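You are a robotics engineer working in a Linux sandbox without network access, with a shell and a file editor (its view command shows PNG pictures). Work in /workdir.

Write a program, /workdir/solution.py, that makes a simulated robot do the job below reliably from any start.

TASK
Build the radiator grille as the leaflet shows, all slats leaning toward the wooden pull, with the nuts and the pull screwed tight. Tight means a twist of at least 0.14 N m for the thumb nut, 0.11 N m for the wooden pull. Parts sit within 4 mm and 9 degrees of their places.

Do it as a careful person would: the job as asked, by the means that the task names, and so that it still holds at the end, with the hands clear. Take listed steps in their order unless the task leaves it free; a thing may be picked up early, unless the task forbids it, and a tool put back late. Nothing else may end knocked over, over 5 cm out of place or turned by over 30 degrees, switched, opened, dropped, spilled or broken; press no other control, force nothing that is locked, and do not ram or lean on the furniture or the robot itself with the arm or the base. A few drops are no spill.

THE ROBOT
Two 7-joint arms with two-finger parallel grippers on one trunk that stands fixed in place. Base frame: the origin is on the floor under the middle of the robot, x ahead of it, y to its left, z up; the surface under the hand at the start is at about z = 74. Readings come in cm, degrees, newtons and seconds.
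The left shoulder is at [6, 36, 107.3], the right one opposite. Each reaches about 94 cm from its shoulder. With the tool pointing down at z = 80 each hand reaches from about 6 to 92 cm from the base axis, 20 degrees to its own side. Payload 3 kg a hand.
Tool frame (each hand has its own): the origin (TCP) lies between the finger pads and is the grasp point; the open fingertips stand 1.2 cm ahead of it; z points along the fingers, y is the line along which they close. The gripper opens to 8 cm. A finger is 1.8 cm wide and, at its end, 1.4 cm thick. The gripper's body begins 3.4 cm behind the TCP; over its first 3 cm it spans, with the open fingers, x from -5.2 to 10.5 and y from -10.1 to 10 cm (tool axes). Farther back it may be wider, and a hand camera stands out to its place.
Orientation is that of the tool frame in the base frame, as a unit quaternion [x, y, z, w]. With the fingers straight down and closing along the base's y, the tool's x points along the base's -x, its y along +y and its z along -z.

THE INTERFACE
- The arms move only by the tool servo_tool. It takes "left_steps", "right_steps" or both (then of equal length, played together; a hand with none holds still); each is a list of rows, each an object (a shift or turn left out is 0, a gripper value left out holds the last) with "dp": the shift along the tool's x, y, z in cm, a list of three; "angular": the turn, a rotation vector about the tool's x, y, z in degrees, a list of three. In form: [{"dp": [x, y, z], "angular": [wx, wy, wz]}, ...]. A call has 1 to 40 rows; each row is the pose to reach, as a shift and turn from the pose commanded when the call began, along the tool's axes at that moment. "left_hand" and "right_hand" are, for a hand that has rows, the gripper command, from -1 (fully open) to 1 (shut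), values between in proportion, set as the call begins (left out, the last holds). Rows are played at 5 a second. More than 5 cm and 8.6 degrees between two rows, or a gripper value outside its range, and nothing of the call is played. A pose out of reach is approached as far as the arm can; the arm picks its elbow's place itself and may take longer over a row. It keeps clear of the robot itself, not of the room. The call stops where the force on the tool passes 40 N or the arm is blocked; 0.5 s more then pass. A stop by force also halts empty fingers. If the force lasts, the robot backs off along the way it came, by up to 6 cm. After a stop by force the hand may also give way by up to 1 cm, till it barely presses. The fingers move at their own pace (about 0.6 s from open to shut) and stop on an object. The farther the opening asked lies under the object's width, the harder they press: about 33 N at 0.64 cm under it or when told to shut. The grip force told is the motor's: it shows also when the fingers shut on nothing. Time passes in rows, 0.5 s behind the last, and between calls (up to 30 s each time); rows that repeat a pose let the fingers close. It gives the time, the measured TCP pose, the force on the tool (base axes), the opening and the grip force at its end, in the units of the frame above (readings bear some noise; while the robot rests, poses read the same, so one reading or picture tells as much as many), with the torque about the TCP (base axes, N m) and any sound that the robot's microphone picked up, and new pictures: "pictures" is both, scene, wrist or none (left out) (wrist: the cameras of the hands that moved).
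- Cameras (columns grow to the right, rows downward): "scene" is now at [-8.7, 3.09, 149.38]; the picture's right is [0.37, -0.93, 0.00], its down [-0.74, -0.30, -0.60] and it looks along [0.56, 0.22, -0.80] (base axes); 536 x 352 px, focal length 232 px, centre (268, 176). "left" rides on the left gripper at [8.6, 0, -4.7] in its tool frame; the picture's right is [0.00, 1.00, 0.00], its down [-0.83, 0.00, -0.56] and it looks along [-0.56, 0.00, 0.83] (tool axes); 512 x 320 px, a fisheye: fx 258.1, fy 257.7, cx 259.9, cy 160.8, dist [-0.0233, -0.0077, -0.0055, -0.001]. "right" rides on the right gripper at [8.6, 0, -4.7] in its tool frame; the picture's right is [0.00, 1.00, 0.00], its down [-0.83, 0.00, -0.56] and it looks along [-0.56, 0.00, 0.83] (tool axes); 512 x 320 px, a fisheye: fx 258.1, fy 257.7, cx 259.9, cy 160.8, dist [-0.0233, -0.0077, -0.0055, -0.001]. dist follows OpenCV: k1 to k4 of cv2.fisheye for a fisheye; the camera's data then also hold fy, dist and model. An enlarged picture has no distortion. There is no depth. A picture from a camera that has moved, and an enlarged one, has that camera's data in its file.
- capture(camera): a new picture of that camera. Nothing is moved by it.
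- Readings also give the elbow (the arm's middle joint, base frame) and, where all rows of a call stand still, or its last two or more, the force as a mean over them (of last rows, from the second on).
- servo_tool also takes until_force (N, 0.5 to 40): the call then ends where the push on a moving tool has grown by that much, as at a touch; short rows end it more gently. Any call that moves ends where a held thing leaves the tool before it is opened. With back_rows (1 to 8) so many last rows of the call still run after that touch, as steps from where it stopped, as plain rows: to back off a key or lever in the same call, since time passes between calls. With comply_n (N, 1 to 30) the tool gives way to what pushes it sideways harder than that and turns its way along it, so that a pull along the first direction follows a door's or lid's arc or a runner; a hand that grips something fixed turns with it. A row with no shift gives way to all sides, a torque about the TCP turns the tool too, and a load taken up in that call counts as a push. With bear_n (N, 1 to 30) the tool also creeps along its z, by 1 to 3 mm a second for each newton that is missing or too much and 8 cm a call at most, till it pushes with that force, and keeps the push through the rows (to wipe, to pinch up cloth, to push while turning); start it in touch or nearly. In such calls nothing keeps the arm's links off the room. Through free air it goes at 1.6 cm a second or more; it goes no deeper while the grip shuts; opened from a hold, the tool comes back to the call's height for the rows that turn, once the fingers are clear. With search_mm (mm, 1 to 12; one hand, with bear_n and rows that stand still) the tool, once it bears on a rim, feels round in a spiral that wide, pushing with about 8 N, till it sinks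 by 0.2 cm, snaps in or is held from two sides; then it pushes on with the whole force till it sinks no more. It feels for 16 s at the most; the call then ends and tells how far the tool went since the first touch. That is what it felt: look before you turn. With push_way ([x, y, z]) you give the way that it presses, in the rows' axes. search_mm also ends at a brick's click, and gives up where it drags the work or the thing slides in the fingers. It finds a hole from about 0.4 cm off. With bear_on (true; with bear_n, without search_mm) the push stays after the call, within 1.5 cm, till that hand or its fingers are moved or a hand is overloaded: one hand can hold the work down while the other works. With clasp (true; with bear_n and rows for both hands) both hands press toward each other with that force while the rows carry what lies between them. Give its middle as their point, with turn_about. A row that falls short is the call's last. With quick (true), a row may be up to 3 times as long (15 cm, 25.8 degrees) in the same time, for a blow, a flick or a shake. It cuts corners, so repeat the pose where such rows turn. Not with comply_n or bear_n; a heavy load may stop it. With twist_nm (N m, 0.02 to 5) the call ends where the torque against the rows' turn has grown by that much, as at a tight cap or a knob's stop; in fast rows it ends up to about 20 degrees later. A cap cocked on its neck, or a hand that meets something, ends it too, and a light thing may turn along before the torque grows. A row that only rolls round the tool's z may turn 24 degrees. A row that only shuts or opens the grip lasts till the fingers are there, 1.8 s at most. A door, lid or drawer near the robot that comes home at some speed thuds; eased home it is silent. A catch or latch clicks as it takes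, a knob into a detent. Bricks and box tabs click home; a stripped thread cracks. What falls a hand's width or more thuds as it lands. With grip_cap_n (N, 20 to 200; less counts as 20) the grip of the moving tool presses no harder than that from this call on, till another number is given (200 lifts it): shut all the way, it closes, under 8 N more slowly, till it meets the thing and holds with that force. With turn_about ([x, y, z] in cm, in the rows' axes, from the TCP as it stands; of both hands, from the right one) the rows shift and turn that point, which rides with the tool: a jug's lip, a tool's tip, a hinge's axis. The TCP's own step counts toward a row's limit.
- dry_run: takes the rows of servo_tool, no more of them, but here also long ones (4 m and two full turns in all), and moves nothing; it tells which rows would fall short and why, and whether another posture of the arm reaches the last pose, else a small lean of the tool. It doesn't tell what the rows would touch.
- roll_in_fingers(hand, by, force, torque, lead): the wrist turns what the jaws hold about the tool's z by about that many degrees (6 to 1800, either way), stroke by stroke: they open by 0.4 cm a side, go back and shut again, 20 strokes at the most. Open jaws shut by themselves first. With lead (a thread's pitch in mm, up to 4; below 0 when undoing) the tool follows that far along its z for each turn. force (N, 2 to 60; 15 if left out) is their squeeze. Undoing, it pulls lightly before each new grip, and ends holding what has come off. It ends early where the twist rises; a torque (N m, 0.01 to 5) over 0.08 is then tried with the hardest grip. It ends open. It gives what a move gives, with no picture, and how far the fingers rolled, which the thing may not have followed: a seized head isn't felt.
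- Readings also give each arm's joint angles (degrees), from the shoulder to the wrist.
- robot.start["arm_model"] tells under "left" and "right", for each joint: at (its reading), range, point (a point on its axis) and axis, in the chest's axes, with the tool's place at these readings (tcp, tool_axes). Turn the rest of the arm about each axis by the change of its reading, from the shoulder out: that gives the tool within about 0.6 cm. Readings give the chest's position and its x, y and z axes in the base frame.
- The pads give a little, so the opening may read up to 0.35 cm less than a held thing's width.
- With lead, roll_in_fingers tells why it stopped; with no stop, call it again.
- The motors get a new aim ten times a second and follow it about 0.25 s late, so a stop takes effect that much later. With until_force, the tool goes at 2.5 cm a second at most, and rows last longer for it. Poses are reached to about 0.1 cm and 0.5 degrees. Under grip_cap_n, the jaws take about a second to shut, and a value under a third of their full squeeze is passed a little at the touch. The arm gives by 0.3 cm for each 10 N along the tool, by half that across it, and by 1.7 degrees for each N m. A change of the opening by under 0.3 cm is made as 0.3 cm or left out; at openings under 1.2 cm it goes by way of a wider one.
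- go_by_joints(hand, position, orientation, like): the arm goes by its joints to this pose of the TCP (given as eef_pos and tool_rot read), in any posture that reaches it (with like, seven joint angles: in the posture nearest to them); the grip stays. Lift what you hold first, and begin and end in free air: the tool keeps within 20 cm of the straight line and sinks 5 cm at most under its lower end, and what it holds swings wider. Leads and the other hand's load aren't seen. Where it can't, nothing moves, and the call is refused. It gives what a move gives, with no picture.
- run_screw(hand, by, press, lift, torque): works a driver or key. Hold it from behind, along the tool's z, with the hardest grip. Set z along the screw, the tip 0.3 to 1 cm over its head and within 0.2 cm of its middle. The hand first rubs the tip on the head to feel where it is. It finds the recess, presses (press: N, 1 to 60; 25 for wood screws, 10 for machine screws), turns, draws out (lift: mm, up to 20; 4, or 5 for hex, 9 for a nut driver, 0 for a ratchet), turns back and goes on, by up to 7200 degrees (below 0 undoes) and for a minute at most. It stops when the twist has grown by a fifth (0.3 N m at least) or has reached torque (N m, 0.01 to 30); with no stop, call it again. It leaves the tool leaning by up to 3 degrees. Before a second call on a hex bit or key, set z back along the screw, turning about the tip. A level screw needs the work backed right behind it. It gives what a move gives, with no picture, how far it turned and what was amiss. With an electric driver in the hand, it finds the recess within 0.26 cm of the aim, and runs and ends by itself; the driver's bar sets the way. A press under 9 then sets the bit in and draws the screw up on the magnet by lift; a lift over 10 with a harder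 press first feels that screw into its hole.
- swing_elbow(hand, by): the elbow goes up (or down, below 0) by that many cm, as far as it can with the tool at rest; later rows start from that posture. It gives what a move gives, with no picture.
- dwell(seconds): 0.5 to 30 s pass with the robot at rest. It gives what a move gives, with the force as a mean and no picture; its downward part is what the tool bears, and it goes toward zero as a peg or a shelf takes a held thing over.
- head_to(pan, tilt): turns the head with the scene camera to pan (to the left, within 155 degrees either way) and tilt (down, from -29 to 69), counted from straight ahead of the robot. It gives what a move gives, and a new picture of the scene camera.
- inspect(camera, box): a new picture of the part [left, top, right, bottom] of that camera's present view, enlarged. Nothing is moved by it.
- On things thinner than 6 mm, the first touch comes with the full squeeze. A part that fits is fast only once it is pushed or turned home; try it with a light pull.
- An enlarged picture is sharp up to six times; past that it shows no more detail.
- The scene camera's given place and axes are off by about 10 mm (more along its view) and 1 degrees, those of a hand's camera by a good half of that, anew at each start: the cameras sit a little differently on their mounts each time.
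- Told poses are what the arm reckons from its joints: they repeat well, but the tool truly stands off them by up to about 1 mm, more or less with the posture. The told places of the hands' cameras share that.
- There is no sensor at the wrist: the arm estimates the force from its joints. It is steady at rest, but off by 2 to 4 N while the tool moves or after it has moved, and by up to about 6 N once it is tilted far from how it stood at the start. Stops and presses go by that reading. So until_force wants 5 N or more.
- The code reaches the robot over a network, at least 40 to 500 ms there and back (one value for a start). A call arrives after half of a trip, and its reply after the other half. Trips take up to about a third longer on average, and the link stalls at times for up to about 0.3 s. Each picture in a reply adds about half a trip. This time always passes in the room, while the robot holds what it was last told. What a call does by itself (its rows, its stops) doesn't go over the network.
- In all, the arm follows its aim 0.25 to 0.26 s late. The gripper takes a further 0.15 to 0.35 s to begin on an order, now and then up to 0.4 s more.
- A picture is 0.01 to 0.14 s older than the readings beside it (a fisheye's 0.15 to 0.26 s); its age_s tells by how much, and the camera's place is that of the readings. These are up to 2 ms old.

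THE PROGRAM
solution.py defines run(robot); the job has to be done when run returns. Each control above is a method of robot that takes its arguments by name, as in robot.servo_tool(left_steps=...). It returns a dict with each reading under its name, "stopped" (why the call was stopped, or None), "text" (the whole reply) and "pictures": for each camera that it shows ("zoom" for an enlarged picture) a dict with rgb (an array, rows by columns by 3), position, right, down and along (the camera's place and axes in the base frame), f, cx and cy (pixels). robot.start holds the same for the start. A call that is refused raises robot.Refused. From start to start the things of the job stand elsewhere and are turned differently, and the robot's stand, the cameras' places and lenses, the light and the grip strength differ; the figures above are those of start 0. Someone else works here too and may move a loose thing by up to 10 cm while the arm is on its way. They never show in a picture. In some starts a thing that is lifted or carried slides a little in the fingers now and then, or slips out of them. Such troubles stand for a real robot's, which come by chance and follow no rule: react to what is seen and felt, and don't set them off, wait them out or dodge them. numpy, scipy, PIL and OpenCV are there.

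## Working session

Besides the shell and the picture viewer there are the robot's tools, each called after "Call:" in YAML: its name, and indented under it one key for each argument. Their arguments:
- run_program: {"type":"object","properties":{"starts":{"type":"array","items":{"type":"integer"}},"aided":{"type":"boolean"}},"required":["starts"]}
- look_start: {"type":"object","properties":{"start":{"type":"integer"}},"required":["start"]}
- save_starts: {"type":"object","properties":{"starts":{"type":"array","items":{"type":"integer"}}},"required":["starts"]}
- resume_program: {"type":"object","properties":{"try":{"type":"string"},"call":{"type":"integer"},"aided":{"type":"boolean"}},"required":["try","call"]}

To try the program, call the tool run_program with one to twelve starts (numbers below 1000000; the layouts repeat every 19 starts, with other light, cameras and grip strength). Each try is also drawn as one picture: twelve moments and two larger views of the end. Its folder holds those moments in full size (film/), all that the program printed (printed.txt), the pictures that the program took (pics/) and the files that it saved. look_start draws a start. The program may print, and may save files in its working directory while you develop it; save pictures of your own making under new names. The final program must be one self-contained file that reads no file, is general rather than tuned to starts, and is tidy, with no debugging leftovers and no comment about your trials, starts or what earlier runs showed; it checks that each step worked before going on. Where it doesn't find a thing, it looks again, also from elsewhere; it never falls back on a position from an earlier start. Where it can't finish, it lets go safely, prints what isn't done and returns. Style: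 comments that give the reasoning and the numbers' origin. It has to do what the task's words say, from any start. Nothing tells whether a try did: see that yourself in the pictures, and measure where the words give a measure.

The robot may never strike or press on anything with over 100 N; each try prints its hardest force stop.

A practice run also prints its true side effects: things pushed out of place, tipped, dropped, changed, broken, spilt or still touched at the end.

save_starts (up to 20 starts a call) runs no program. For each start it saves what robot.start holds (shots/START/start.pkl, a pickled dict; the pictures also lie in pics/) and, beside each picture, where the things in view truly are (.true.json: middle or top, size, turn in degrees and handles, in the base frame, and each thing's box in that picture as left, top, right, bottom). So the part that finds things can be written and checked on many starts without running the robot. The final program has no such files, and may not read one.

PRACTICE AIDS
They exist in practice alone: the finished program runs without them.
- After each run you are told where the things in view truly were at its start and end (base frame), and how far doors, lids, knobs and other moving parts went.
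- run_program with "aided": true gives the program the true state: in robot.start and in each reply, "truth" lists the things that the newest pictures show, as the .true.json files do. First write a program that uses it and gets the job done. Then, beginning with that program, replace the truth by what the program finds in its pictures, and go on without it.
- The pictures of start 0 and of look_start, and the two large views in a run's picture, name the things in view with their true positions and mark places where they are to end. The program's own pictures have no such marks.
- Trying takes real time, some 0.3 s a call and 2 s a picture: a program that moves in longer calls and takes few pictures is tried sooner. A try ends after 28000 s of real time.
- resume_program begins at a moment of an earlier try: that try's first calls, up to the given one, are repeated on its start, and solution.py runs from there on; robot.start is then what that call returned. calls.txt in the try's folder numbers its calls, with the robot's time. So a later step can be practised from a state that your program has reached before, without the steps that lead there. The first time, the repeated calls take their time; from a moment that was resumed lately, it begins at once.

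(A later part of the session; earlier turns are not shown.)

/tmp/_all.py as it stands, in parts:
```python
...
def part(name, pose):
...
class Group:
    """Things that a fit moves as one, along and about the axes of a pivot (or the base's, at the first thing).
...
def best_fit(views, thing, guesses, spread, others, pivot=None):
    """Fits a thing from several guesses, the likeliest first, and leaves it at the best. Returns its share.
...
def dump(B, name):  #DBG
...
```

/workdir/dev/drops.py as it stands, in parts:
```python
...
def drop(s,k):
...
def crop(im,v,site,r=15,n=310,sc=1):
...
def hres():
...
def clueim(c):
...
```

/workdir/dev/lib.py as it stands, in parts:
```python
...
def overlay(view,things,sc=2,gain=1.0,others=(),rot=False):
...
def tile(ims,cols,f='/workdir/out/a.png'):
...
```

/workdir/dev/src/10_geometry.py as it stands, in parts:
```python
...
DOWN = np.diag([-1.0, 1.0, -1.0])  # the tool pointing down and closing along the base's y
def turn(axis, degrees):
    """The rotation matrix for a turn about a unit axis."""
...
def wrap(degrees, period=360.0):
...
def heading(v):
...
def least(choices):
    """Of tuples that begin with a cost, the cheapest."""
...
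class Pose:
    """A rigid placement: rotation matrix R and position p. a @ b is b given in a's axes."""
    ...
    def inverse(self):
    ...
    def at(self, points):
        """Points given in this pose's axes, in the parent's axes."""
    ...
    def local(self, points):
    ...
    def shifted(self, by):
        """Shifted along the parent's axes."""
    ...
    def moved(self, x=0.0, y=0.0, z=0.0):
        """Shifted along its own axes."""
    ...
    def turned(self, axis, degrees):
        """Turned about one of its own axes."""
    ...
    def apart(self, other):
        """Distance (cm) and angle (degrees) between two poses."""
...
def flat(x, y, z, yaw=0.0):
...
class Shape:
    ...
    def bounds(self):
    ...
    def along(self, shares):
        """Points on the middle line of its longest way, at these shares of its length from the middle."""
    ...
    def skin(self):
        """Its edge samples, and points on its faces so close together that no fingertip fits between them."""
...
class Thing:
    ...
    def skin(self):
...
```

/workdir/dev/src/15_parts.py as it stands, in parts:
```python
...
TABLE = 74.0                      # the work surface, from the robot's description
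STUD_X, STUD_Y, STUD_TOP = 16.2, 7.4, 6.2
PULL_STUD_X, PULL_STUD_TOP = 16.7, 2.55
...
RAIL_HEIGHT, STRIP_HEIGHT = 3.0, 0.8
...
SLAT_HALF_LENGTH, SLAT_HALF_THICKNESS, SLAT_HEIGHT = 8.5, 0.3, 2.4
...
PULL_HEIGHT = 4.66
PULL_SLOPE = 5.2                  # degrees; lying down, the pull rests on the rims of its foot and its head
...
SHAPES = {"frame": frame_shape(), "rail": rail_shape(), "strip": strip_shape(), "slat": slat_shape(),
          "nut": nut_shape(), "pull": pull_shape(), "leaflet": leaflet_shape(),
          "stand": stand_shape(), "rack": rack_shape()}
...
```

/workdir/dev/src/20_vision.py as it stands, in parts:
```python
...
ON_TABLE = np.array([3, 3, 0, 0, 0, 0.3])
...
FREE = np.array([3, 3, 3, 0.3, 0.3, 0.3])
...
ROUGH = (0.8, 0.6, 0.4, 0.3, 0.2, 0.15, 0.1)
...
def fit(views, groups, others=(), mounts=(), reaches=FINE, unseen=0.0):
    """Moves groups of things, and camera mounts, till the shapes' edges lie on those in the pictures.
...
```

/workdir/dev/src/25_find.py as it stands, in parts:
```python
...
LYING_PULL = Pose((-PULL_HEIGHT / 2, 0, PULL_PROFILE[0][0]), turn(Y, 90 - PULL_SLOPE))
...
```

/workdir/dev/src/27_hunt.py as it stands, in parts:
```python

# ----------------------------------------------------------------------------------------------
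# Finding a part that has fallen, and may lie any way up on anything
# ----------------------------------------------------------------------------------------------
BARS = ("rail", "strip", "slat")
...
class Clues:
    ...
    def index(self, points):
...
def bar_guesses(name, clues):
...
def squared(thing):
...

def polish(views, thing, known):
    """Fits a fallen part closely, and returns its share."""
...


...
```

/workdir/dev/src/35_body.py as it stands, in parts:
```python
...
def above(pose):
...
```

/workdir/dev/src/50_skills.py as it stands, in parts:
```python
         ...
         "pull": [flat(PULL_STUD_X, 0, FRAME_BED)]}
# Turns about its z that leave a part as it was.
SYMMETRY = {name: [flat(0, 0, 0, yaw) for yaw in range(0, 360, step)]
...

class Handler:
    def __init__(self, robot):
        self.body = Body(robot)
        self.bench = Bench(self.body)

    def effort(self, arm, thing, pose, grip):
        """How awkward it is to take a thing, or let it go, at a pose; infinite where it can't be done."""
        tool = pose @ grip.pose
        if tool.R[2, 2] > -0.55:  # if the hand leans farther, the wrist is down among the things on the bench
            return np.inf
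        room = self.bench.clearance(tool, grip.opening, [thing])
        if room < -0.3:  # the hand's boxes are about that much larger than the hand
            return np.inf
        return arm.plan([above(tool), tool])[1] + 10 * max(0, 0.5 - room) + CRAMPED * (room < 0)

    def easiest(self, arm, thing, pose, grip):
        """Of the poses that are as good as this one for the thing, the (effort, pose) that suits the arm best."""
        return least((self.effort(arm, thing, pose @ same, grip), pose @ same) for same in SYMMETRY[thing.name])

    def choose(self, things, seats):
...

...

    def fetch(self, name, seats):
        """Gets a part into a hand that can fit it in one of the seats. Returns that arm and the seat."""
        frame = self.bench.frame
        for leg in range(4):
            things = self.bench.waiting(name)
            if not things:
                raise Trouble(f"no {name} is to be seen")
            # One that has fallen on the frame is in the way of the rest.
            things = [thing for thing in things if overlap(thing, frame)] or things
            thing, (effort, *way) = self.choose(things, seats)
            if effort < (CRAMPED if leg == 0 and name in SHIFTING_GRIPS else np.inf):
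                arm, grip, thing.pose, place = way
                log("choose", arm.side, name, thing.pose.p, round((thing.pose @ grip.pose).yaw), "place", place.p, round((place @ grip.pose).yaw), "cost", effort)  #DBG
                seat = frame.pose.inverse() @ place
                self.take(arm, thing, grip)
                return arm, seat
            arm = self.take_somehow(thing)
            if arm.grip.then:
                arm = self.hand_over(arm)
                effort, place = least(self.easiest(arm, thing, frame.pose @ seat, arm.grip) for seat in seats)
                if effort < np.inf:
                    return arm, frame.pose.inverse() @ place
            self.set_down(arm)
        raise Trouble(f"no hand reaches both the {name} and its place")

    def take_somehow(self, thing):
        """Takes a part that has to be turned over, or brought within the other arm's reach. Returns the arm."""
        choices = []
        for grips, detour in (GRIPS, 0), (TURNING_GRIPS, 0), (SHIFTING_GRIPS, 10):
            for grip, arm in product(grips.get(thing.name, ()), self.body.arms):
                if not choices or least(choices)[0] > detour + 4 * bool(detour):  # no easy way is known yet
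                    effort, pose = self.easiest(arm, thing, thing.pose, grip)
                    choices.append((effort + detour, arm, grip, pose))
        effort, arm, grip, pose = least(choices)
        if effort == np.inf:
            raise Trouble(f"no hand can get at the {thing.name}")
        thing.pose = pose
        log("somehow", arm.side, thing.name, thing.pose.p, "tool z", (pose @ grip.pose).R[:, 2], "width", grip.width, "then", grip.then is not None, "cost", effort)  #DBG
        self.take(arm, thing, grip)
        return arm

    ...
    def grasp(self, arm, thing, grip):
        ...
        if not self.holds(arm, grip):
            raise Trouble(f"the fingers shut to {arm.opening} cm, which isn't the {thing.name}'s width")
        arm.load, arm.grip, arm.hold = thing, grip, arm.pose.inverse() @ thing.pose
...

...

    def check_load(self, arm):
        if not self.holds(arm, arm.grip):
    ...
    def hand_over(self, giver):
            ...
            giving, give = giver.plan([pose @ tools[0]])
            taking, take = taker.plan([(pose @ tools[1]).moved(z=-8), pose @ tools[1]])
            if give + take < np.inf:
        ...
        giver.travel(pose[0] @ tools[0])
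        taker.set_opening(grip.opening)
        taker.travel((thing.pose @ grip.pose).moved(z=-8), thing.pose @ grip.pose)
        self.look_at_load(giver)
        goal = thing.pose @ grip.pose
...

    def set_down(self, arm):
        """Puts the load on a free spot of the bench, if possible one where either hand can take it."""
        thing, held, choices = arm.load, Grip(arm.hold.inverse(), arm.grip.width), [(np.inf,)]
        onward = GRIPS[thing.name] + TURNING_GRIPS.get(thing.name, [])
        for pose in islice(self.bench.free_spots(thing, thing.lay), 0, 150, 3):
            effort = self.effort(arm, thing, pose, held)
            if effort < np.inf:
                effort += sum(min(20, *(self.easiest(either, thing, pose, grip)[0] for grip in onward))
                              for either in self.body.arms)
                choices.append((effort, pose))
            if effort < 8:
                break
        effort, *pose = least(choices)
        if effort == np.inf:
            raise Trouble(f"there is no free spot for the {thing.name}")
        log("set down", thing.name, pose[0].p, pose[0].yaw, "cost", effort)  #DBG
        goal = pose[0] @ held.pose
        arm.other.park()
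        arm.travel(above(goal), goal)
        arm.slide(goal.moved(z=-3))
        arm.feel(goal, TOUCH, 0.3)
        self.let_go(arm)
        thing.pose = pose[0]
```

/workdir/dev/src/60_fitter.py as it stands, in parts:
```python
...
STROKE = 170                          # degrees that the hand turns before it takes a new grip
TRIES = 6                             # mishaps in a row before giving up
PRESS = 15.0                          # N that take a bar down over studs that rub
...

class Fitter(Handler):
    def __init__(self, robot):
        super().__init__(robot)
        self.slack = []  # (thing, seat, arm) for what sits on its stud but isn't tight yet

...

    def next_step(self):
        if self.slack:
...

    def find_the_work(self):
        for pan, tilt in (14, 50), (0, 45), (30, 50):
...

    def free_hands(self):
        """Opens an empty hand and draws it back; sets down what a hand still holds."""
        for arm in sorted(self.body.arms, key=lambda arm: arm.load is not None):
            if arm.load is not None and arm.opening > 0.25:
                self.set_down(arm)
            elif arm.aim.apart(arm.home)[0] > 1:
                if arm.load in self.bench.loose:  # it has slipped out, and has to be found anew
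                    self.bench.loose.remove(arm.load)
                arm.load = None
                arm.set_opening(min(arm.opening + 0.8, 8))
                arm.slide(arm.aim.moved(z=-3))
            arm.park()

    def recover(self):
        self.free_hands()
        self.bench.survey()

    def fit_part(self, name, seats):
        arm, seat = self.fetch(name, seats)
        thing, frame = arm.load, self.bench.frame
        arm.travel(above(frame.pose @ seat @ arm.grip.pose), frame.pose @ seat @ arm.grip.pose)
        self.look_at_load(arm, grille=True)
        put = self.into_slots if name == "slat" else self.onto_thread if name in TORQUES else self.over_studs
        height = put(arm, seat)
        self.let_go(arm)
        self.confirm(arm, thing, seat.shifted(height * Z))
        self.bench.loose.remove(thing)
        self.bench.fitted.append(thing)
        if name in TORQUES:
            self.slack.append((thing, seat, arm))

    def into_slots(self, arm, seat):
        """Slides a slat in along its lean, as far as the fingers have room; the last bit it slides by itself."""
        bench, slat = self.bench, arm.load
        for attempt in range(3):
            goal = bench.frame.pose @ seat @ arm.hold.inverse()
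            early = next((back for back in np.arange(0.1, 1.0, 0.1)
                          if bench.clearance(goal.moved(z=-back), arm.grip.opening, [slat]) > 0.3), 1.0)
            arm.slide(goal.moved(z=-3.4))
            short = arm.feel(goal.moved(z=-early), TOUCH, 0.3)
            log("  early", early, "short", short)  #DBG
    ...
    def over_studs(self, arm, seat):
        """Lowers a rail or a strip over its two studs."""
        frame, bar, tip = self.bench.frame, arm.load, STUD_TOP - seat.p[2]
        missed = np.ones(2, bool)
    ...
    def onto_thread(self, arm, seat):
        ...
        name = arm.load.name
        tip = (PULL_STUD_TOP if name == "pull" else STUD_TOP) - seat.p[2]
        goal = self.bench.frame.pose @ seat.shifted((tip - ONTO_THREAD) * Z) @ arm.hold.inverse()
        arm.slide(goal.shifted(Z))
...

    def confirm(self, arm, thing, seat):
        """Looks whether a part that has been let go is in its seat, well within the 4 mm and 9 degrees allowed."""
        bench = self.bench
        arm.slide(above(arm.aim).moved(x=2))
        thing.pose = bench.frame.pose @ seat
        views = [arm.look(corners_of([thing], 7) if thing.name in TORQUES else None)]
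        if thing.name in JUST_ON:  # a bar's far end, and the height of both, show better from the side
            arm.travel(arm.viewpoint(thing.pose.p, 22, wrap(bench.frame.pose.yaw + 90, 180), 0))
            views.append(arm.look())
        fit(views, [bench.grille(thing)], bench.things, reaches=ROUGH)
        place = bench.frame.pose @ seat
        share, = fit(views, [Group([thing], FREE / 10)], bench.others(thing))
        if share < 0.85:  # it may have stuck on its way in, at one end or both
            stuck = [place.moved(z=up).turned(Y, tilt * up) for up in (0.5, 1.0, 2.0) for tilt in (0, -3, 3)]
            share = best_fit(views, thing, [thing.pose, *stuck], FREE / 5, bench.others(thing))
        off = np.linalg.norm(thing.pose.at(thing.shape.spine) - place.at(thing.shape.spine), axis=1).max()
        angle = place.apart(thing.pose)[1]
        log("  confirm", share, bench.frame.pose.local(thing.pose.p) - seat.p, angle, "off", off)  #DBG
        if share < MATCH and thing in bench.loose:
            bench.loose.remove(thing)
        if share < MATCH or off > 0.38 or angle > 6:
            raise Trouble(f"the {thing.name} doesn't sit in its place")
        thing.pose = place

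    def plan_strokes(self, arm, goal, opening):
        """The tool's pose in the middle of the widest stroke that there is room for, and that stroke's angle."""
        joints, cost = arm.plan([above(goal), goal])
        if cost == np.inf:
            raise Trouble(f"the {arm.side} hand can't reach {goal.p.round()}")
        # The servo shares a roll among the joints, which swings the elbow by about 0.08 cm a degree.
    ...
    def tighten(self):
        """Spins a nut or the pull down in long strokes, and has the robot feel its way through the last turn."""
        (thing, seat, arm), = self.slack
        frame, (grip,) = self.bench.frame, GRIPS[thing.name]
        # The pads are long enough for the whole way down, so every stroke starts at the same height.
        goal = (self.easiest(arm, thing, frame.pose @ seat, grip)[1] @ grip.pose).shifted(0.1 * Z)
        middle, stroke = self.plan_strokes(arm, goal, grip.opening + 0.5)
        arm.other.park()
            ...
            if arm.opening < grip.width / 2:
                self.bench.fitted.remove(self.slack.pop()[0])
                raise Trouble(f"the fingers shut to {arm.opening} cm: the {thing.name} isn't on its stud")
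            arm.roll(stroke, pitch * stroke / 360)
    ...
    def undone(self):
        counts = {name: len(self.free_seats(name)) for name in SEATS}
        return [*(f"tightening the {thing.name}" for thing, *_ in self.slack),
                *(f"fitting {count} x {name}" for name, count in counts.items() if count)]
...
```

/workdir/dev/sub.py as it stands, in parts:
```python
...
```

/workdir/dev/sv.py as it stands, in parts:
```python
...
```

```bash
cd /workdir/dev; python3 - <<'E'
from sub import sub
s=open('src/50_skills.py').read()
a=s.index('# Turns about its z that leave'); b=s.index('# ----------------------------------------------------------------------------------------------\n# Getting a part')
s=s[:a]+'''

def symmetry(name, step, flips):
    """The turns that leave a part as it was: about its z by steps, and upside down."""
    middle = SHAPES[name].middle
    return [Pose(middle).turned(X, flip).turned(Z, yaw).moved(*-middle) for flip in flips for yaw in range(0, 360, step)]


SYMMETRY = {"rail": [Pose()], "strip": symmetry("strip", 180, (0, 180)), "slat": symmetry("slat", 180, (0, 180)),
            "nut": symmetry("nut", 30, (0, 180)), "pull": symmetry("pull", 30, [0])}


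class Grip:
    """A tool pose in a part's axes, and the part's width there; a width of 0 is a press with the shut fingers.

    With then, the other hand takes over by that grip. The toll counts against a grip when one is chosen.
    A part that lies askew may turn in the jaws, down to its narrowest.
    """

    def __init__(self, pose, width, then=None, toll=0.0, narrowest=None):
        self.pose, self.width, self.then, self.toll = pose, width, then, toll
        self.narrowest, self.opening = narrowest or width, width + 0.8 if width else 0.0


def from_above(x, height, yaw=0.0):
    return flat(x, 0, height, yaw) @ Pose(R=DOWN)


# The grips by which parts are fitted. The fingertips stay clear of what is under or beside the part in its
# seat. A rail is held by a tooth; slat and strip so that an end shows in the hand's camera, and a slide with it.
# A slat's second, higher grip clears one that has fallen flat beside it.
GRIPS = {"rail": [Grip(from_above(-0.9, RAIL_HEIGHT, yaw), 2.2) for yaw in (0, 180)],
         "slat": [Grip(from_above(-1, SLAT_HEIGHT), 0.6), Grip(from_above(-1, SLAT_HEIGHT + 0.5), 0.6, toll=2)],
         "strip": [Grip(from_above(-9, TIP + 0.15), 2.2)],
         "nut": [Grip(from_above(0, TIP + 0.15), 2.2)],
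         "pull": [Grip(from_above(0, 4.5, 180), 2.8)]}


def from_the_side(name, bite, side=1):
    """A grip on a bar that lies on its side, 8 cm along from its first grip, with the fingers bite cm over it."""
    _, half_width, height = SHAPES[name].bounds[1]
    then = GRIPS[name][0]
    pose = Pose((then.pose.p[0] + 8, side * (half_width + TIP - bite), height / 2), turn(X, side * 90))
    return Grip(pose, height, then, toll=4 * max(0, 1 - bite))


# A part that lies the wrong way up is taken by one hand and handed to the other, a rail on its back twice.
# The cameras point away from each other, which leaves about 1.5 cm between the hands.
TURNING_GRIPS = {"rail": [from_the_side("rail", 1.6), from_the_side("rail", 1.6, -1),
                          Grip(flat(-0.9, 0, 0.3, 180), 2.2, from_the_side("rail", 1.6))],
                 "slat": [from_the_side("slat", 1.0), from_the_side("slat", 0.45)],
                 "strip": [from_the_side("strip", 1.6), from_the_side("strip", 0.9)],
                 "nut": [],
                 "pull": [Grip(LYING_PULL.inverse() @ from_above(0.85 - PULL_HEIGHT / 2, TIP + 0.2), 2.2, *GRIPS["pull"])]}

TILTS = (0, 12, -15, 24, 35, 45, 53)  # above 0 lifts the camera; beyond these, camera or body would touch the bench


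def askew(tilt, lean=0.0):
    """The hand pointing down, then tilted about the line of its fingers, and leaning so as to lift one of them."""
    return from_above(0, 0).turned(Y, tilt).turned(X, lean)


def fingertips(opening):
    """The corners of each finger's end, in the tool's axes; the first two are those of its pad."""
    return np.array([[(x, side * (opening / 2 + y), TIP) for y in (0, 1.4) for x in (-0.9, 0.9)] for side in (-1, 1)])


def footings(thing):
    """Level poses at places along a part, each with a toll and, in its axes, the part's top 2 cm between the pads."""
    axis = thing.pose.R[:, 0 if thing.name in BARS else 2]
    shares = {"nut": [0], "pull": [-0.35, 0.35]}.get(thing.name, [0, -0.2, 0.2, -0.35, 0.35])
    for place, yaw in product(thing.pose.at(thing.shape.along(shares)), range(0, 360, 15 if abs(axis[2]) > 0.95 else 90)):
        spot = flat(*place, heading(axis) + yaw)
        slab = spot.local(thing.skin)
        slab = slab[(np.abs(slab[:, :2]) < (0.9, 4.5)).all(1)]
        yield 0.4 * np.linalg.norm(place - thing.middle), spot, slab[slab[:, 2] > slab[:, 2].max() - 2]


def makeshifts(thing):
    """Grips for a part however it lies, by which to bring it to a free spot; failing those, presses to drag it by."""
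    narrowest = np.ptp(thing.shape.bounds, axis=0).min()
    for toll, spot, slab in footings(thing):
        spot, (_, right, _), (_, left, top) = thing.pose.inverse() @ spot, slab.min(0), slab.max(0)
        width, crest = left - right, slab[slab[:, 2] > top - 0.15].mean(0)
        # The pads have to reach down to the widest part. A nut that is held by its faces can't be laid flat.
        bites = [bite for bite in (1.8, 1.4, 1.0, 0.7, 0.45)
                 if width < 6 and np.ptp(slab[slab[:, 2] > top - bite + 0.2, 1]) > width - 0.15]
        toll += 5 * (thing.name == "nut" and width < 2)
        for tilt, lean in product(TILTS, (0, -10, 10, -20, 20)):
            hand, more = askew(tilt, lean), toll + abs(tilt) / 15 + abs(lean) / 4
            higher_tip = hand.at(fingertips(width)[:, :2])[..., 2].min(1).max()
            for bite in bites if abs(lean) < 15 else ():
                pose = spot @ hand.shifted((0, (left + right) / 2, top - bite - higher_tip))
                yield Grip(pose, width, toll=10 + more + 2 * (1.8 - bite), narrowest=narrowest)
            tips = hand.at(np.vstack(fingertips(0)))
            yield Grip(spot @ hand.shifted(crest - tips[tips[:, 2] < tips[:, 2].min() + 0.1].mean(0)), 0, toll=24 + more)


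def unrest(name, R):
    """By how many degrees a part that is turned like this is off a way of lying from which it can be fitted."""
    if name in BARS:
        return abs(np.degrees(np.arcsin(R[2, 0])))
    tip = np.degrees(np.arccos(R[2, 2].clip(-1, 1)))
    return min(tip, abs(tip - (180 if name == "nut" else 90 - PULL_SLOPE)))


'''+s[b:]

a=s.index('class Handler:'); b=s.index('    def easiest')
s=s[:a]+'''class Handler:
    def __init__(self, robot):
        self.body = Body(robot)
        self.bench = Bench(self.body)
        self.piece = None  # the part that is being worked on
        self.spoilt = []   # tool poses at which a grip has failed or a drag has been tried

    def effort(self, arm, thing, pose, grip):
        """How awkward it is to take a thing, or let it go, at a pose; infinite where it can't be done."""
        tool = pose @ grip.pose
        if tool.R[2, 2] > -0.55:  # if the hand leans farther, the wrist is down among the things on the bench
            return np.inf
        room = self.bench.clearance(tool, grip.opening, [thing])
        if room < -0.3:  # the hand's boxes are about that much larger than the hand
            return np.inf
        failures = sum(np.less(tool.apart(tried), (0.8, 12)).all() for tried in self.spoilt)
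        return arm.plan([above(tool), tool])[1] + 10 * max(0, 0.5 - room) + CRAMPED * (room < 0) + grip.toll + 8 * failures

'''+s[b:]

a=s.index('    def fetch(self'); b=s.index('    def check_load')
s=s[:a]+'''    def fetch(self, name, seats):
        """Gets a part into a hand that can fit it in one of the seats. Returns that arm and the seat."""
        frame = self.bench.frame
        for leg in range(6):
            if not self.bench.waiting(name):
                self.bench.search(name)
            things = self.bench.uppermost(name)
            self.piece, (effort, *way) = self.choose(things, seats)
            if effort < (np.inf if leg else CRAMPED):
                arm, grip, self.piece.pose, place = way
                log("choose", arm.side, name, self.piece.pose.p, round((self.piece.pose @ grip.pose).yaw), "place", place.p, round((place @ grip.pose).yaw), "cost", effort)  #DBG
                seat = frame.pose.inverse() @ place
                self.take(arm, self.piece, grip)
                return arm, seat
            effort, self.piece, *way = least(self.any_way(thing) for thing in things)
            if effort == np.inf:
                raise Trouble(f"no hand can get at the {name}")
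            arm, grip, self.piece.pose = way
            log("somehow", arm.side, name, self.piece.middle, "up", self.piece.pose.R[2], "tool z", (self.piece.pose @ grip.pose).R[:, 2], "width", grip.width, "then", grip.then is not None, "toll", grip.toll, "cost", effort)  #DBG
            if grip.width:
                self.take(arm, self.piece, grip)
                while arm.grip.then:
                    arm = self.hand_over(arm)
                if arm.grip in GRIPS[name]:
                    effort, place = least(self.easiest(arm, self.piece, frame.pose @ seat, arm.grip) for seat in seats)
                    if effort < np.inf:
                        return arm, frame.pose.inverse() @ place
                self.set_down(arm)
            else:
                self.drag(arm, self.piece, grip)
            if grip not in GRIPS[name]:
                self.bench.seek(self.piece)
        raise Trouble(f"no hand reaches both the {name} and its place")

    def any_way(self, thing):
        """For a part that has to be turned, freed or passed to the other arm: (effort, it, arm, grip, its pose)."""
        options = [(grip, thing.pose @ same) for grip in GRIPS[thing.name] + TURNING_GRIPS[thing.name]
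                   for same in SYMMETRY[thing.name]] + [(grip, thing.pose) for grip in makeshifts(thing)]
        best, way_out = (np.inf, thing), self.bench.way_out(thing)
        for (grip, pose), arm in product(sorted(options, key=lambda option: option[0].toll), self.body.arms):
            if best[0] < grip.toll + 3 * (grip.toll > 5):  # no easier one is to come
                break
            effort = self.effort(arm, thing, pose, grip)
            if effort < best[0] and not grip.width:
                effort = max(effort, self.effort(arm, thing, pose.shifted(way_out), grip))
            best = least([best, (effort, thing, arm, grip, pose)])
        return best

    def approach(self, arm, thing, grip):
        """Brings the fingers close over a part, and looks from there and on the way where just it lies."""
        arm.other.park()
        arm.travel(above(thing.pose @ grip.pose).moved(x=2), thing.pose @ grip.pose)
        arm.set_opening(grip.opening)
        self.sight(thing, arm.look(corners_of([thing], 2)), ON_TABLE, 0.6)
        arm.slide((thing.pose @ grip.pose).moved(z=-2.5))
        self.sight(thing, arm.look(), ON_TABLE / 30, 0.3)
        self.spoilt.append(thing.pose @ grip.pose)

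    def sight(self, thing, view, spread, doubt):
        if not self.bench.refit([view], thing, spread, doubt):
            raise Trouble(f"the {thing.name} isn't where it was seen")

    def take(self, arm, thing, grip):
        self.approach(arm, thing, grip)
        if arm.feel(thing.pose @ grip.pose, TOUCH) > 0.3:
            raise Trouble(f"the fingers met something on the way down to the {thing.name}")
        self.grasp(arm, thing, grip)
        self.spoilt.pop()
        arm.rise()
        self.check_load(arm)

    def drag(self, arm, thing, grip):
        """Presses on a part with the shut fingers, which cling better than the bench, and draws it into the open."""
        way = self.bench.way_out(thing)
        self.approach(arm, thing, grip)
        arm.slide((thing.pose @ grip.pose).shifted(0.7 * Z))
        arm.feel((thing.pose @ grip.pose).shifted(-0.5 * Z), TOUCH, 0.15)
        arm.servo([arm.aim.shifted(way * share - 0.15 * Z) for share in np.linspace(0, 1, 14)])  # that makes 5 N
        log("  dragged", way, arm.force)  #DBG
        thing.pose = thing.pose.shifted(way)
        arm.slide(arm.aim.shifted(Z), 0.5)

    def grasp(self, arm, thing, grip):
        arm.set_opening(0)
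        if not self.holds(arm, grip):
            raise Trouble(f"the fingers shut to {arm.opening} cm, which isn't the {thing.name}'s width")
        arm.load, arm.grip, arm.hold = thing, grip, arm.pose.inverse() @ thing.pose

    @staticmethod
    def holds(arm, grip):
        return grip.narrowest - 0.45 < arm.opening < grip.width + 0.15  # the pads give, so it reads a little less

'''+s[b:]

a=s.index('    def set_down')
s=s[:a]+'''    def set_down(self, arm):
        """Lays the load on a free spot of the bench, if possible one where either hand can take it."""
        thing, held, choices = arm.load, Grip(arm.hold.inverse(), arm.grip.width), [(np.inf,)]
        # The hand's tilt levels a bar; it tips a nut on its rim, or the pull on its head, so far that they fall over.
        hand = min(map(askew, range(min(TILTS), max(TILTS) + 1)), key=lambda hand: unrest(thing.name, hand.R @ arm.hold.R))
        rest = part(thing.name, hand @ arm.hold)
        lowest = min(rest.skin[:, 2].min(), hand.at(fingertips(held.opening))[..., 2].min() - 0.2)
        for pose in islice(self.bench.free_spots(thing, rest.pose.shifted(-np.r_[rest.middle[:2], lowest])), 0, 700, 7):
            effort, lying = self.effort(arm, thing, pose, held), settled(part(thing.name, pose))
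            if effort < np.inf:
                effort += sum(min(20, *(self.easiest(either, thing, lying, grip)[0] for grip in
                                        GRIPS[thing.name] + TURNING_GRIPS[thing.name])) for either in self.body.arms)
                choices.append((effort, pose, lying))
            if least(choices)[0] < 8 + len(choices) / 2:
                break
        effort, *way = least(choices)
        if effort == np.inf:
            raise Trouble(f"there is no free spot for the {thing.name}")
        goal = way[0] @ held.pose
        log("set down", thing.name, way[0].p, way[0].yaw, "tool z", goal.R[:, 2], "cost", effort, len(choices))  #DBG
        arm.other.park()
        arm.travel(above(goal), goal)
        arm.slide(goal.shifted(2 * Z))
        arm.feel(goal.shifted(-0.3 * Z), TOUCH, 0.3)
        self.let_go(arm)
        thing.pose = way[1]
'''
s=s.replace('''        taker.set_opening(grip.opening)
        taker.travel((thing.pose @ grip.pose).moved(z=-8), thing.pose @ grip.pose)
''','''        taker.set_opening(grip.opening + (thing.name in BARS))  # a bar may have sagged in the giver's fingers
        taker.travel((thing.pose @ grip.pose).moved(z=-9), thing.pose @ grip.pose)
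''').replace('''moved(z=-8), pose @ tools[1]])''','''moved(z=-9), pose @ tools[1]])''')
open('src/50_skills.py','w').write(s)

sub('27_hunt.py','''def polish(views, thing, known):''','''def settled(thing):
    """The pose in which a part comes to rest when it is let go like this just over the bench."""
    pose = Pose(thing.middle, squared(thing)).moved(*-thing.shape.middle)
    return pose.shifted((TABLE - pose.at(thing.shape.skin)[:, 2].min()) * Z)


def polish(views, thing, known):''')

s=open('src/60_fitter.py').read()
s=s.replace("TRIES = 6                             # mishaps","TRIES = 10                            # mishaps")
a=s.index('    def next_step'); b=s.index('    def find_the_work')
s=s[:a]+'''    def next_seats(self):
        """The kind of part whose turn it is and the seats that it may go to, or nothing when all are in."""
        for name in SEATS:
            seats = self.free_seats(name)
            if seats:
                return name, seats[:1] if name == "slat" else seats
        return ()

    def build(self):
        self.find_the_work()
        mishaps = 0
        while self.slack or self.next_seats():
            try:
                if mishaps:
                    self.recover()
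                if self.slack:
                    self.tighten()
                elif self.next_seats():
                    self.fit_part(*self.next_seats())
                mishaps = 0
                if sum(t.name in ("slat",) for t in self.bench.fitted) in (0, 5, 11): dump(self, "s%d.pkl" % self.body.calls)  #DBG
            except Trouble as trouble:
                mishaps += 1
                log("TROUBLE", self.body.clock, trouble); dump(self, "t%d.pkl" % self.body.calls); [arm.look() for arm in self.body.arms if arm.aim.p[2] < 110]  #DBG
                if mishaps == TRIES:
                    raise
                print(f"Looking again, as {trouble}.")

'''+s[b:]
a=s.index('    def free_hands'); b=s.index('    def into_slots')
s=s[:a]+'''    def free_hands(self):
        """Opens an empty hand and draws it back; sets down what a hand still holds."""
        for arm in sorted(self.body.arms, key=lambda arm: arm.load is not None):
            if arm.load is not None and arm.opening > 0.25:
                self.set_down(arm)
            elif arm.aim.apart(arm.home)[0] > 1:
                arm.load = None
                if arm.opening > 0.25:
                    arm.set_opening(min(arm.opening + 0.8, 8))
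                arm.slide(arm.aim.moved(z=-3))
            arm.park()

    def recover(self):
        """Frees the hands and looks where things are. The part may have got into its place after all."""
        bench, thing = self.bench, self.piece
        self.free_hands()
        if self.slack:
            bench.fitted.remove(self.slack.pop()[0])
        views, found = bench.survey(thing), thing.pose
        name, seats = self.next_seats()
        for seat, same in product(seats, SYMMETRY[name]) if thing in bench.waiting(name) else ():
            place, lying = bench.frame.pose @ seat, found @ same
            height = place.local(lying.p)[2].clip(0, stud_tip(name, seat) - 0.2) if name in TORQUES else 0.0
            if np.less(place.moved(z=height).apart(lying), (0.8, 20)).all():
                if self.sits(views, thing, seat.shifted(height * Z)):
                    log("counted in", name, height)  #DBG
                    thing.pose = place  # how many turns it has left isn't known, so none is made without feeling
                    return self.count_in(thing, seat)
                thing.pose = found

    def count_in(self, thing, seat):
        self.bench.forget(thing)
        self.bench.fitted.append(thing)
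        if thing.name in TORQUES:
            self.slack.append((thing, seat))

    def fit_part(self, name, seats):
        arm, seat = self.fetch(name, seats)
        thing, frame = arm.load, self.bench.frame
        arm.travel(above(frame.pose @ seat @ arm.grip.pose), frame.pose @ seat @ arm.grip.pose)
        self.look_at_load(arm, grille=True)
        put = self.into_slots if name == "slat" else self.onto_thread if name in TORQUES else self.over_studs
        height = put(arm, seat)
        self.let_go(arm)
        self.confirm(arm, thing, seat.shifted(height * Z))
        self.count_in(thing, seat)

'''+s[b:]
s=s.replace('''        tip = (PULL_STUD_TOP if name == "pull" else STUD_TOP) - seat.p[2]
''','''        tip = stud_tip(name, seat)
''').replace("frame, bar, tip = self.bench.frame, arm.load, STUD_TOP - seat.p[2]","frame, bar, tip = self.bench.frame, arm.load, stud_tip(arm.load.name, seat)")
s=s.replace('''class Fitter(Handler):''','''def stud_tip(name, seat):
    """How far a part's stud stands out of its seat."""
    return (PULL_STUD_TOP if name == "pull" else STUD_TOP) - seat.p[2]


class Fitter(Handler):''').replace("# (thing, seat, arm) for what","# (thing, seat) for what")
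a=s.index('    def confirm'); b=s.index('    def plan_strokes')
s=s[:a]+'''    def confirm(self, arm, thing, seat):
        """Looks whether a part that has been let go is in its seat."""
        arm.slide(above(arm.aim).moved(x=2))
        thing.pose = self.bench.frame.pose @ seat
        views = [arm.look(corners_of([thing], 7) if thing.name in TORQUES else None)]
        # The height of a long bar's ends shows only from the side, and that view also settles any doubt.
        if thing.name in JUST_ON or not self.sits(views, thing, seat):
            arm.travel(arm.viewpoint(thing.pose.p, 22, wrap(thing.pose.yaw + 90, 180), 0))
            if not self.sits([*views, arm.look()], thing, seat):
                raise Trouble(f"the {thing.name} doesn't sit in its place")

    def sits(self, views, thing, seat):
        """Whether the views show a part within the 4 mm and, by a margin, the 9 degrees that are allowed."""
        bench = self.bench
        thing.pose = bench.frame.pose @ seat
        fit(views, [bench.grille(thing)], bench.things, reaches=ROUGH)
        place = bench.frame.pose @ seat
        share, = fit(views, [Group([thing], FREE / 10)], bench.others(thing))
        if share < 0.85 and len(views) > 1:  # it may have stuck on its way in, at one end or both
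            stuck = [place.moved(z=up).turned(Y, tilt * up) for up in (0.5, 1.0, 2.0) for tilt in (0, -3, 3)]
            share = best_fit(views, thing, [thing.pose, *stuck], FREE / 5, bench.others(thing))
        off = np.linalg.norm(thing.spine - place.at(thing.shape.spine), axis=1).max()
        log("  confirm", len(views), share, bench.frame.pose.local(thing.pose.p) - seat.p, place.apart(thing.pose)[1], "off", off)  #DBG
        if share < (MATCH if len(views) > 1 else 0.85) or off > 0.38 or place.apart(thing.pose)[1] > 6:
            return False
        thing.pose = place
        return True

'''+s[b:]
s=s.replace('''        (thing, seat, arm), = self.slack
        frame, (grip,) = self.bench.frame, GRIPS[thing.name]
        # The pads are long enough for the whole way down, so every stroke starts at the same height.
        goal = (self.easiest(arm, thing, frame.pose @ seat, grip)[1] @ grip.pose).shifted(0.1 * Z)
''','''        (thing, seat), = self.slack
        frame, (grip,) = self.bench.frame, GRIPS[thing.name]
        ways = [(*self.easiest(arm, thing, frame.pose @ seat, grip), arm) for arm in self.body.arms]
        *_, place, arm = least((effort - 3 * (arm.pose.p[2] < 110), place, arm) for effort, place, arm in ways)  # one may be there
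        # The pads are long enough for the whole way down, so every stroke starts at the same height.
        goal = (place @ grip.pose).shifted(0.1 * Z)
''').replace('''                self.bench.fitted.remove(self.slack.pop()[0])
                raise Trouble(f"the fingers shut''','''                raise Trouble(f"the fingers shut''').replace("for thing, *_ in self.slack","for thing, _ in self.slack")
open('src/60_fitter.py','w').write(s)
E
sleep 200; cat /workdir/out/h1_0.txt /workdir/out/h1_1.txt | wc -l; ./r <<'E'
o={};n={}
for i in (0,1):
    o.update(pickle.load(open(f'/workdir/out/h1old_{i}.pkl','rb'))); n.update(pickle.load(open(f'/workdir/out/h1_{i}.pkl','rb')))
for k in sorted(n):
    nm=n[k][0]; a=part(nm,Pose(*o[k][1][0][:2])); b=part(nm,Pose(*n[k][1][0][:2]))
    if np.linalg.norm(a.middle-b.middle)>0.3 or n[k][1][0][2]<0.36: print(k,nm,a.middle,round(o[k][1][0][2],2),b.middle,b.pose.R[2],round(n[k][1][0][2],2))
E
cat /workdir/out/h1_?.txt | awk '{print $(NF-1)}' | sort -rn | head -5;  cat /workdir/out/h1_?.txt | awk '{print $NF}' | sort -rn | head -3
```

```text
83
(42, 2) rail [51.542 15.054 77.405] 0.11 [65.511 22.76  78.251] [-0.02  -0.532  0.846] 0.06
(42, 3) nut [62.957 25.144 75.025] 0.36 [62.957 25.144 75.025] [-1. -0.  0.] 0.36
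(44, 6) strip [54.542  9.74  79.009] 0.46 [49.841 10.57  77.783] [-0.245  0.    -0.969] 0.64
(49, 1) slat [53.4   43.043 75.408] 0.22 [45.388 39.165 75.653] [-0.003  1.     0.   ] 0.58
(53, 4) pull [69.41   5.6   75.332] 0.33 [69.41   5.6   75.332] [-0.996  0.     0.091] 0.33
(53, 6) rail [44.914 24.741 75.152] 0.46 [36.877 -1.864 74.503] [-0.009 -0.83   0.558] 0.07
(55, 3) slat [58.949 32.782 75.626] 0.13 [58.761 31.673 76.577] [ 0.282  0.959 -0.   ] 0.23
0.53
0.50
0.45
0.40
0.39
13s
13s
13s
```

```bash
cd /workdir/dev; cat /workdir/out/h1_?.txt | awk '$(NF-1)>0.27' | cut -c1-130; grep -h "^53 \|^44 " /workdir/out/h1_?.txt | cut -c1-130; ./r <<'E'
from drops import *
R=hres(); ims=[]
for s,k in (44,6),(53,6),(55,3):
    D,F,V=drop(s,k); nm,res,known=R[s,k]
    t=part(nm,Pose(*res[0][:2]))
    ims+=[crop(overlay(v,[t],sc=2,others=[part(n,Pose(p,r)) for n,p,r in known]),v,D['site'],22,380,2) for v in V[:3]]
tile(ims,3)
E
```

```text
41 6 strip [55.  -8.9 74.4] up [0. 0. 1.] [0.72 0.89 0.79 0.9 ] sure 0.67 2nd 0.45 5s
41 7 slat [48.6 41.1 75.8] up [-0.01  1.    0.  ] [0.57 0.9  0.56 1.  ] sure 0.51 2nd 0.36 8s
44 1 slat [69.2 49.5 75.6] up [0. 1. 0.] [0.57 0.95 0.7  1.  ] sure 0.66 2nd 0.34 7s
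44 4 slat [63.5 31.4 76.6] up [0. 0. 1.] [0.75 0.95 0.76 0.89] sure 0.68 2nd 0.37 8s
44 7 slat [62.2 31.4 75.4] up [-0.02  1.    0.  ] [0.66 0.81 0.68 0.99] sure 0.55 2nd 0.50 7s
49 1 slat [45.4 39.2 75.7] up [-0.  1.  0.] [0.49 0.9  0.64 1.  ] sure 0.58 2nd 0.31 8s
49 6 slat [54.2 25.5 75.7] up [0.15 0.99 0.  ] [0.58 0.88 0.67 0.99] sure 0.59 2nd 0.53 8s
51 1 slat [75.1 50.4 75.7] up [-0.  1.  0.] [0.6  0.87 0.56 0.99] sure 0.48 2nd 0.33 8s
51 7 slat [63.7 14.5 74.2] up [-0.  1.  0.] [0.62 0.94 0.77 0.96] sure 0.71 2nd 0.39 7s
53 1 slat [57.4 58.3 75.8] up [ 0.  1. -0.] [0.6  0.86 0.57 1.  ] sure 0.49 2nd 0.31 9s
53 7 slat [50.8 58.2 75.8] up [0. 1. 0.] [0.64 0.92 0.59 1.  ] sure 0.54 2nd 0.28 8s
55 1 slat [42.9 57.1 75.8] up [-0.  1.  0.] [0.63 0.95 0.63 1.  ] sure 0.60 2nd 0.30 8s
55 2 nut [65.9  2.5 74.6] up [-0.14 -0.04  0.99] [0.7  0.87 0.68 0.78] sure 0.52 2nd 0.40 8s
50 1 slat [39.6 49.  75.7] up [-0.  1.  0.] [0.63 0.87 0.71 1.  ] sure 0.61 2nd 0.37 8s
50 3 nut [54.  -9.9 76.2] up [-1.  0.  0.] [0.49 0.85 0.53 0.85] sure 0.41 2nd 0.29 7s
52 1 slat [53.5 51.6 75.8] up [ 0. -0.  1.] [0.69 0.96 0.71 1.  ] sure 0.68 2nd 0.32 8s
52 4 slat [62.1 32.4 75.4] up [-0.14  0.99 -0.  ] [0.74 0.88 0.76 1.  ] sure 0.67 2nd 0.37 7s
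52 7 slat [64.8 36.9 75.8] up [ 0.01  1.   -0.  ] [0.74 0.84 0.69 0.99] sure 0.57 2nd 0.35 8s
56 1 slat [45.4 47.4 76.6] up [ 0. -0.  1.] [0.74 0.95 0.73 0.98] sure 0.69 2nd 0.33 8s
56 3 nut [ 73.4 -16.4  74.5] up [ 0.11 -0.01  0.99] [0.56 0.85 0.76 0.88] sure 0.60 2nd 0.30 7s
44 1 slat [69.2 49.5 75.6] up [0. 1. 0.] [0.57 0.95 0.7  1.  ] sure 0.66 2nd 0.34 7s
44 2 nut [ 54.  -21.1  74.5] up [0.04 0.12 0.99] [0.57 0.87 0.75 0.7 ] sure 0.55 2nd 0.14 8s
44 3 pull [ 58.7 -18.3  75.2] up [-1.    0.    0.09] [0.38 0.86 0.57 0.88] sure 0.46 2nd 0.20 12s
44 4 slat [63.5 31.4 76.6] up [0. 0. 1.] [0.75 0.95 0.76 0.89] sure 0.68 2nd 0.37 8s
44 5 nut [57.9 -5.4 74.5] up [-0.07  0.04  1.  ] [0.67 0.85 0.74 0.65] sure 0.51 2nd 0.00 8s
44 6 strip [49.8 10.6 77.8] up [-0.25  0.   -0.97] [0.61 0.97 0.73 0.82] sure 0.64 2nd 0.20 7s
44 7 slat [62.2 31.4 75.4] up [-0.02  1.    0.  ] [0.66 0.81 0.68 0.99] sure 0.55 2nd 0.50 7s
53 1 slat [57.4 58.3 75.8] up [ 0.  1. -0.] [0.6  0.86 0.57 1.  ] sure 0.49 2nd 0.31 9s
53 2 rail [39.2 24.2 75.5] up [-0.  0.  1.] [0.55 0.84 0.59 0.95] sure 0.48 2nd 0.00 6s
53 3 nut [57.4  2.8 76.6] up [ 0.04 -0.06  1.  ] [0.52 0.8  0.68 0.72] sure 0.46 2nd 0.09 8s
53 4 pull [69.4  5.6 75.3] up [-1.    0.    0.09] [0.26 0.78 0.47 0.84] sure 0.33 2nd 0.08 12s
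53 5 strip [53.8 -1.2 75.6] up [-0. -0.  1.] [0.6  0.87 0.66 0.92] sure 0.55 2nd 0.00 8s
53 6 rail [36.9 -1.9 74.5] up [-0.01 -0.83  0.56] [0.25 0.42 0.3  0.33] sure 0.07 2nd 0.00 6s
53 7 slat [50.8 58.2 75.8] up [0. 1. 0.] [0.64 0.92 0.59 1.  ] sure 0.54 2nd 0.28 8s
53 8 nut [ 57.9 -13.7  74.6] up [-0.07  0.09  0.99] [0.72 0.86 0.75 0.88] sure 0.61 2nd 0.10 7s
```

View /workdir/out/a.png

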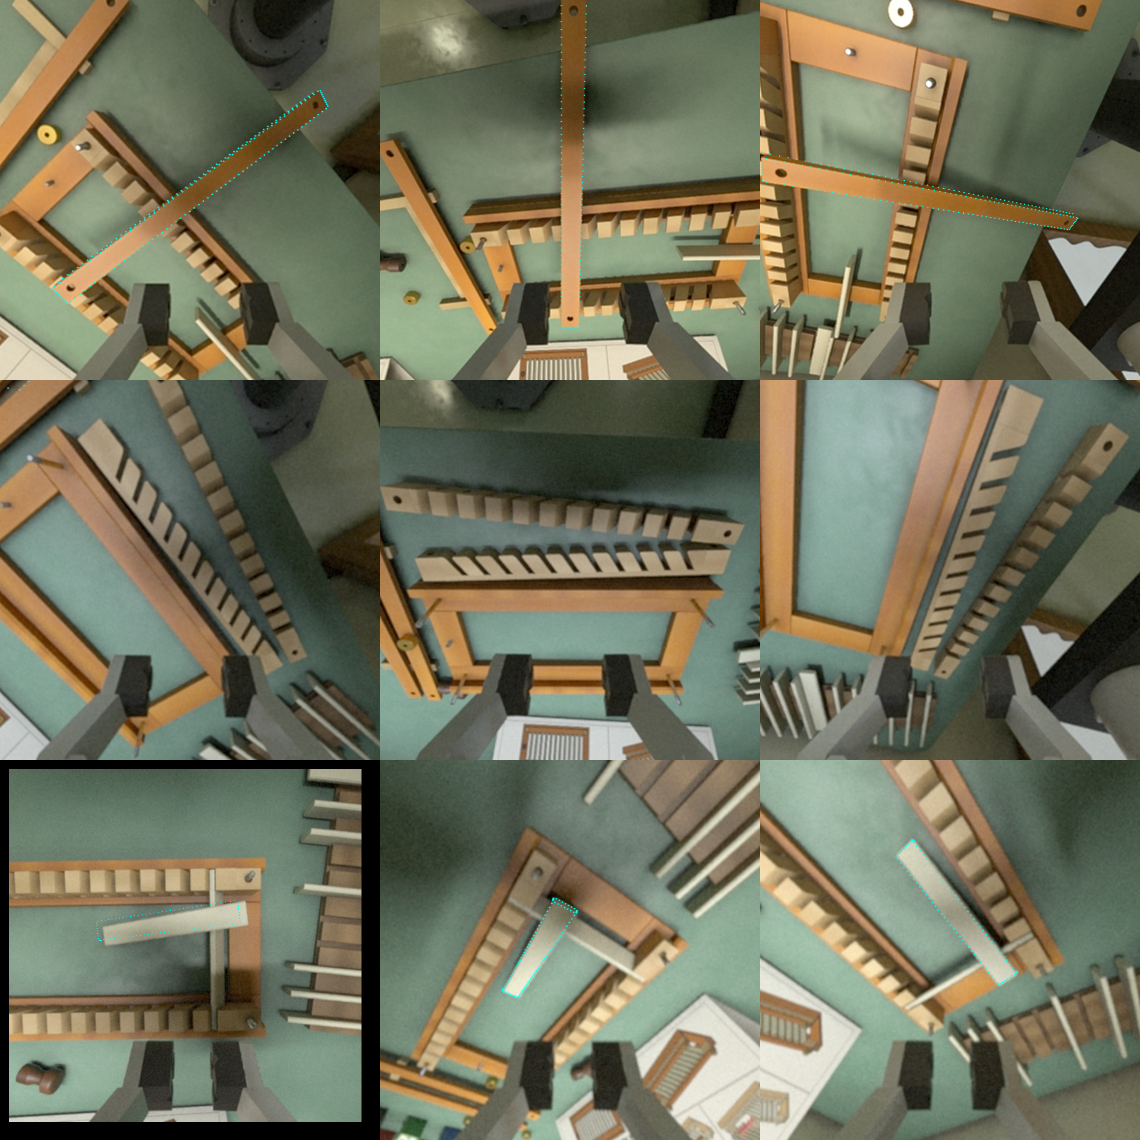

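```bash
cd /workdir/dev; ./r <<'E'
from drops import *
R=hres()
D,F,V=drop(53,6); nm,res,known=R[53,6]
K=[part(n,Pose(p,r)) for n,p,r in known]
print([(t.name,t.middle,t.pose.yaw) for t in K if t.name=='rail'])
for p,r,s in res: t=part(nm,Pose(p,r)); print(t.middle,t.pose.R[2],round(t.pose.yaw),s)
C=[Clues(v,K,D['site'],24) for v in V]
G=bar_guesses('rail',C)
for p,s in G[::4]: t=part('rail',p); print(t.middle,t.pose.R[2],round(t.pose.yaw))
tile([clueim(c) for c in C[:3]],3)
E
```

```text
[('rail', array([39.063, 24.204, 75.506]), np.float64(-94.00813149198142))]
[36.877 -1.864 74.503] [-0.009 -0.83   0.558] -178 0.07397128285507566
[42.183 -1.876 74.544] [-0.032 -0.761 -0.648] 0 0.06919394752766873
[40.7   -1.733 74.777] [ 0.035  0.764 -0.645] 180 0.06424272141052674
[51.721 -1.525 75.642] [0.    0.643 0.766] 0
```

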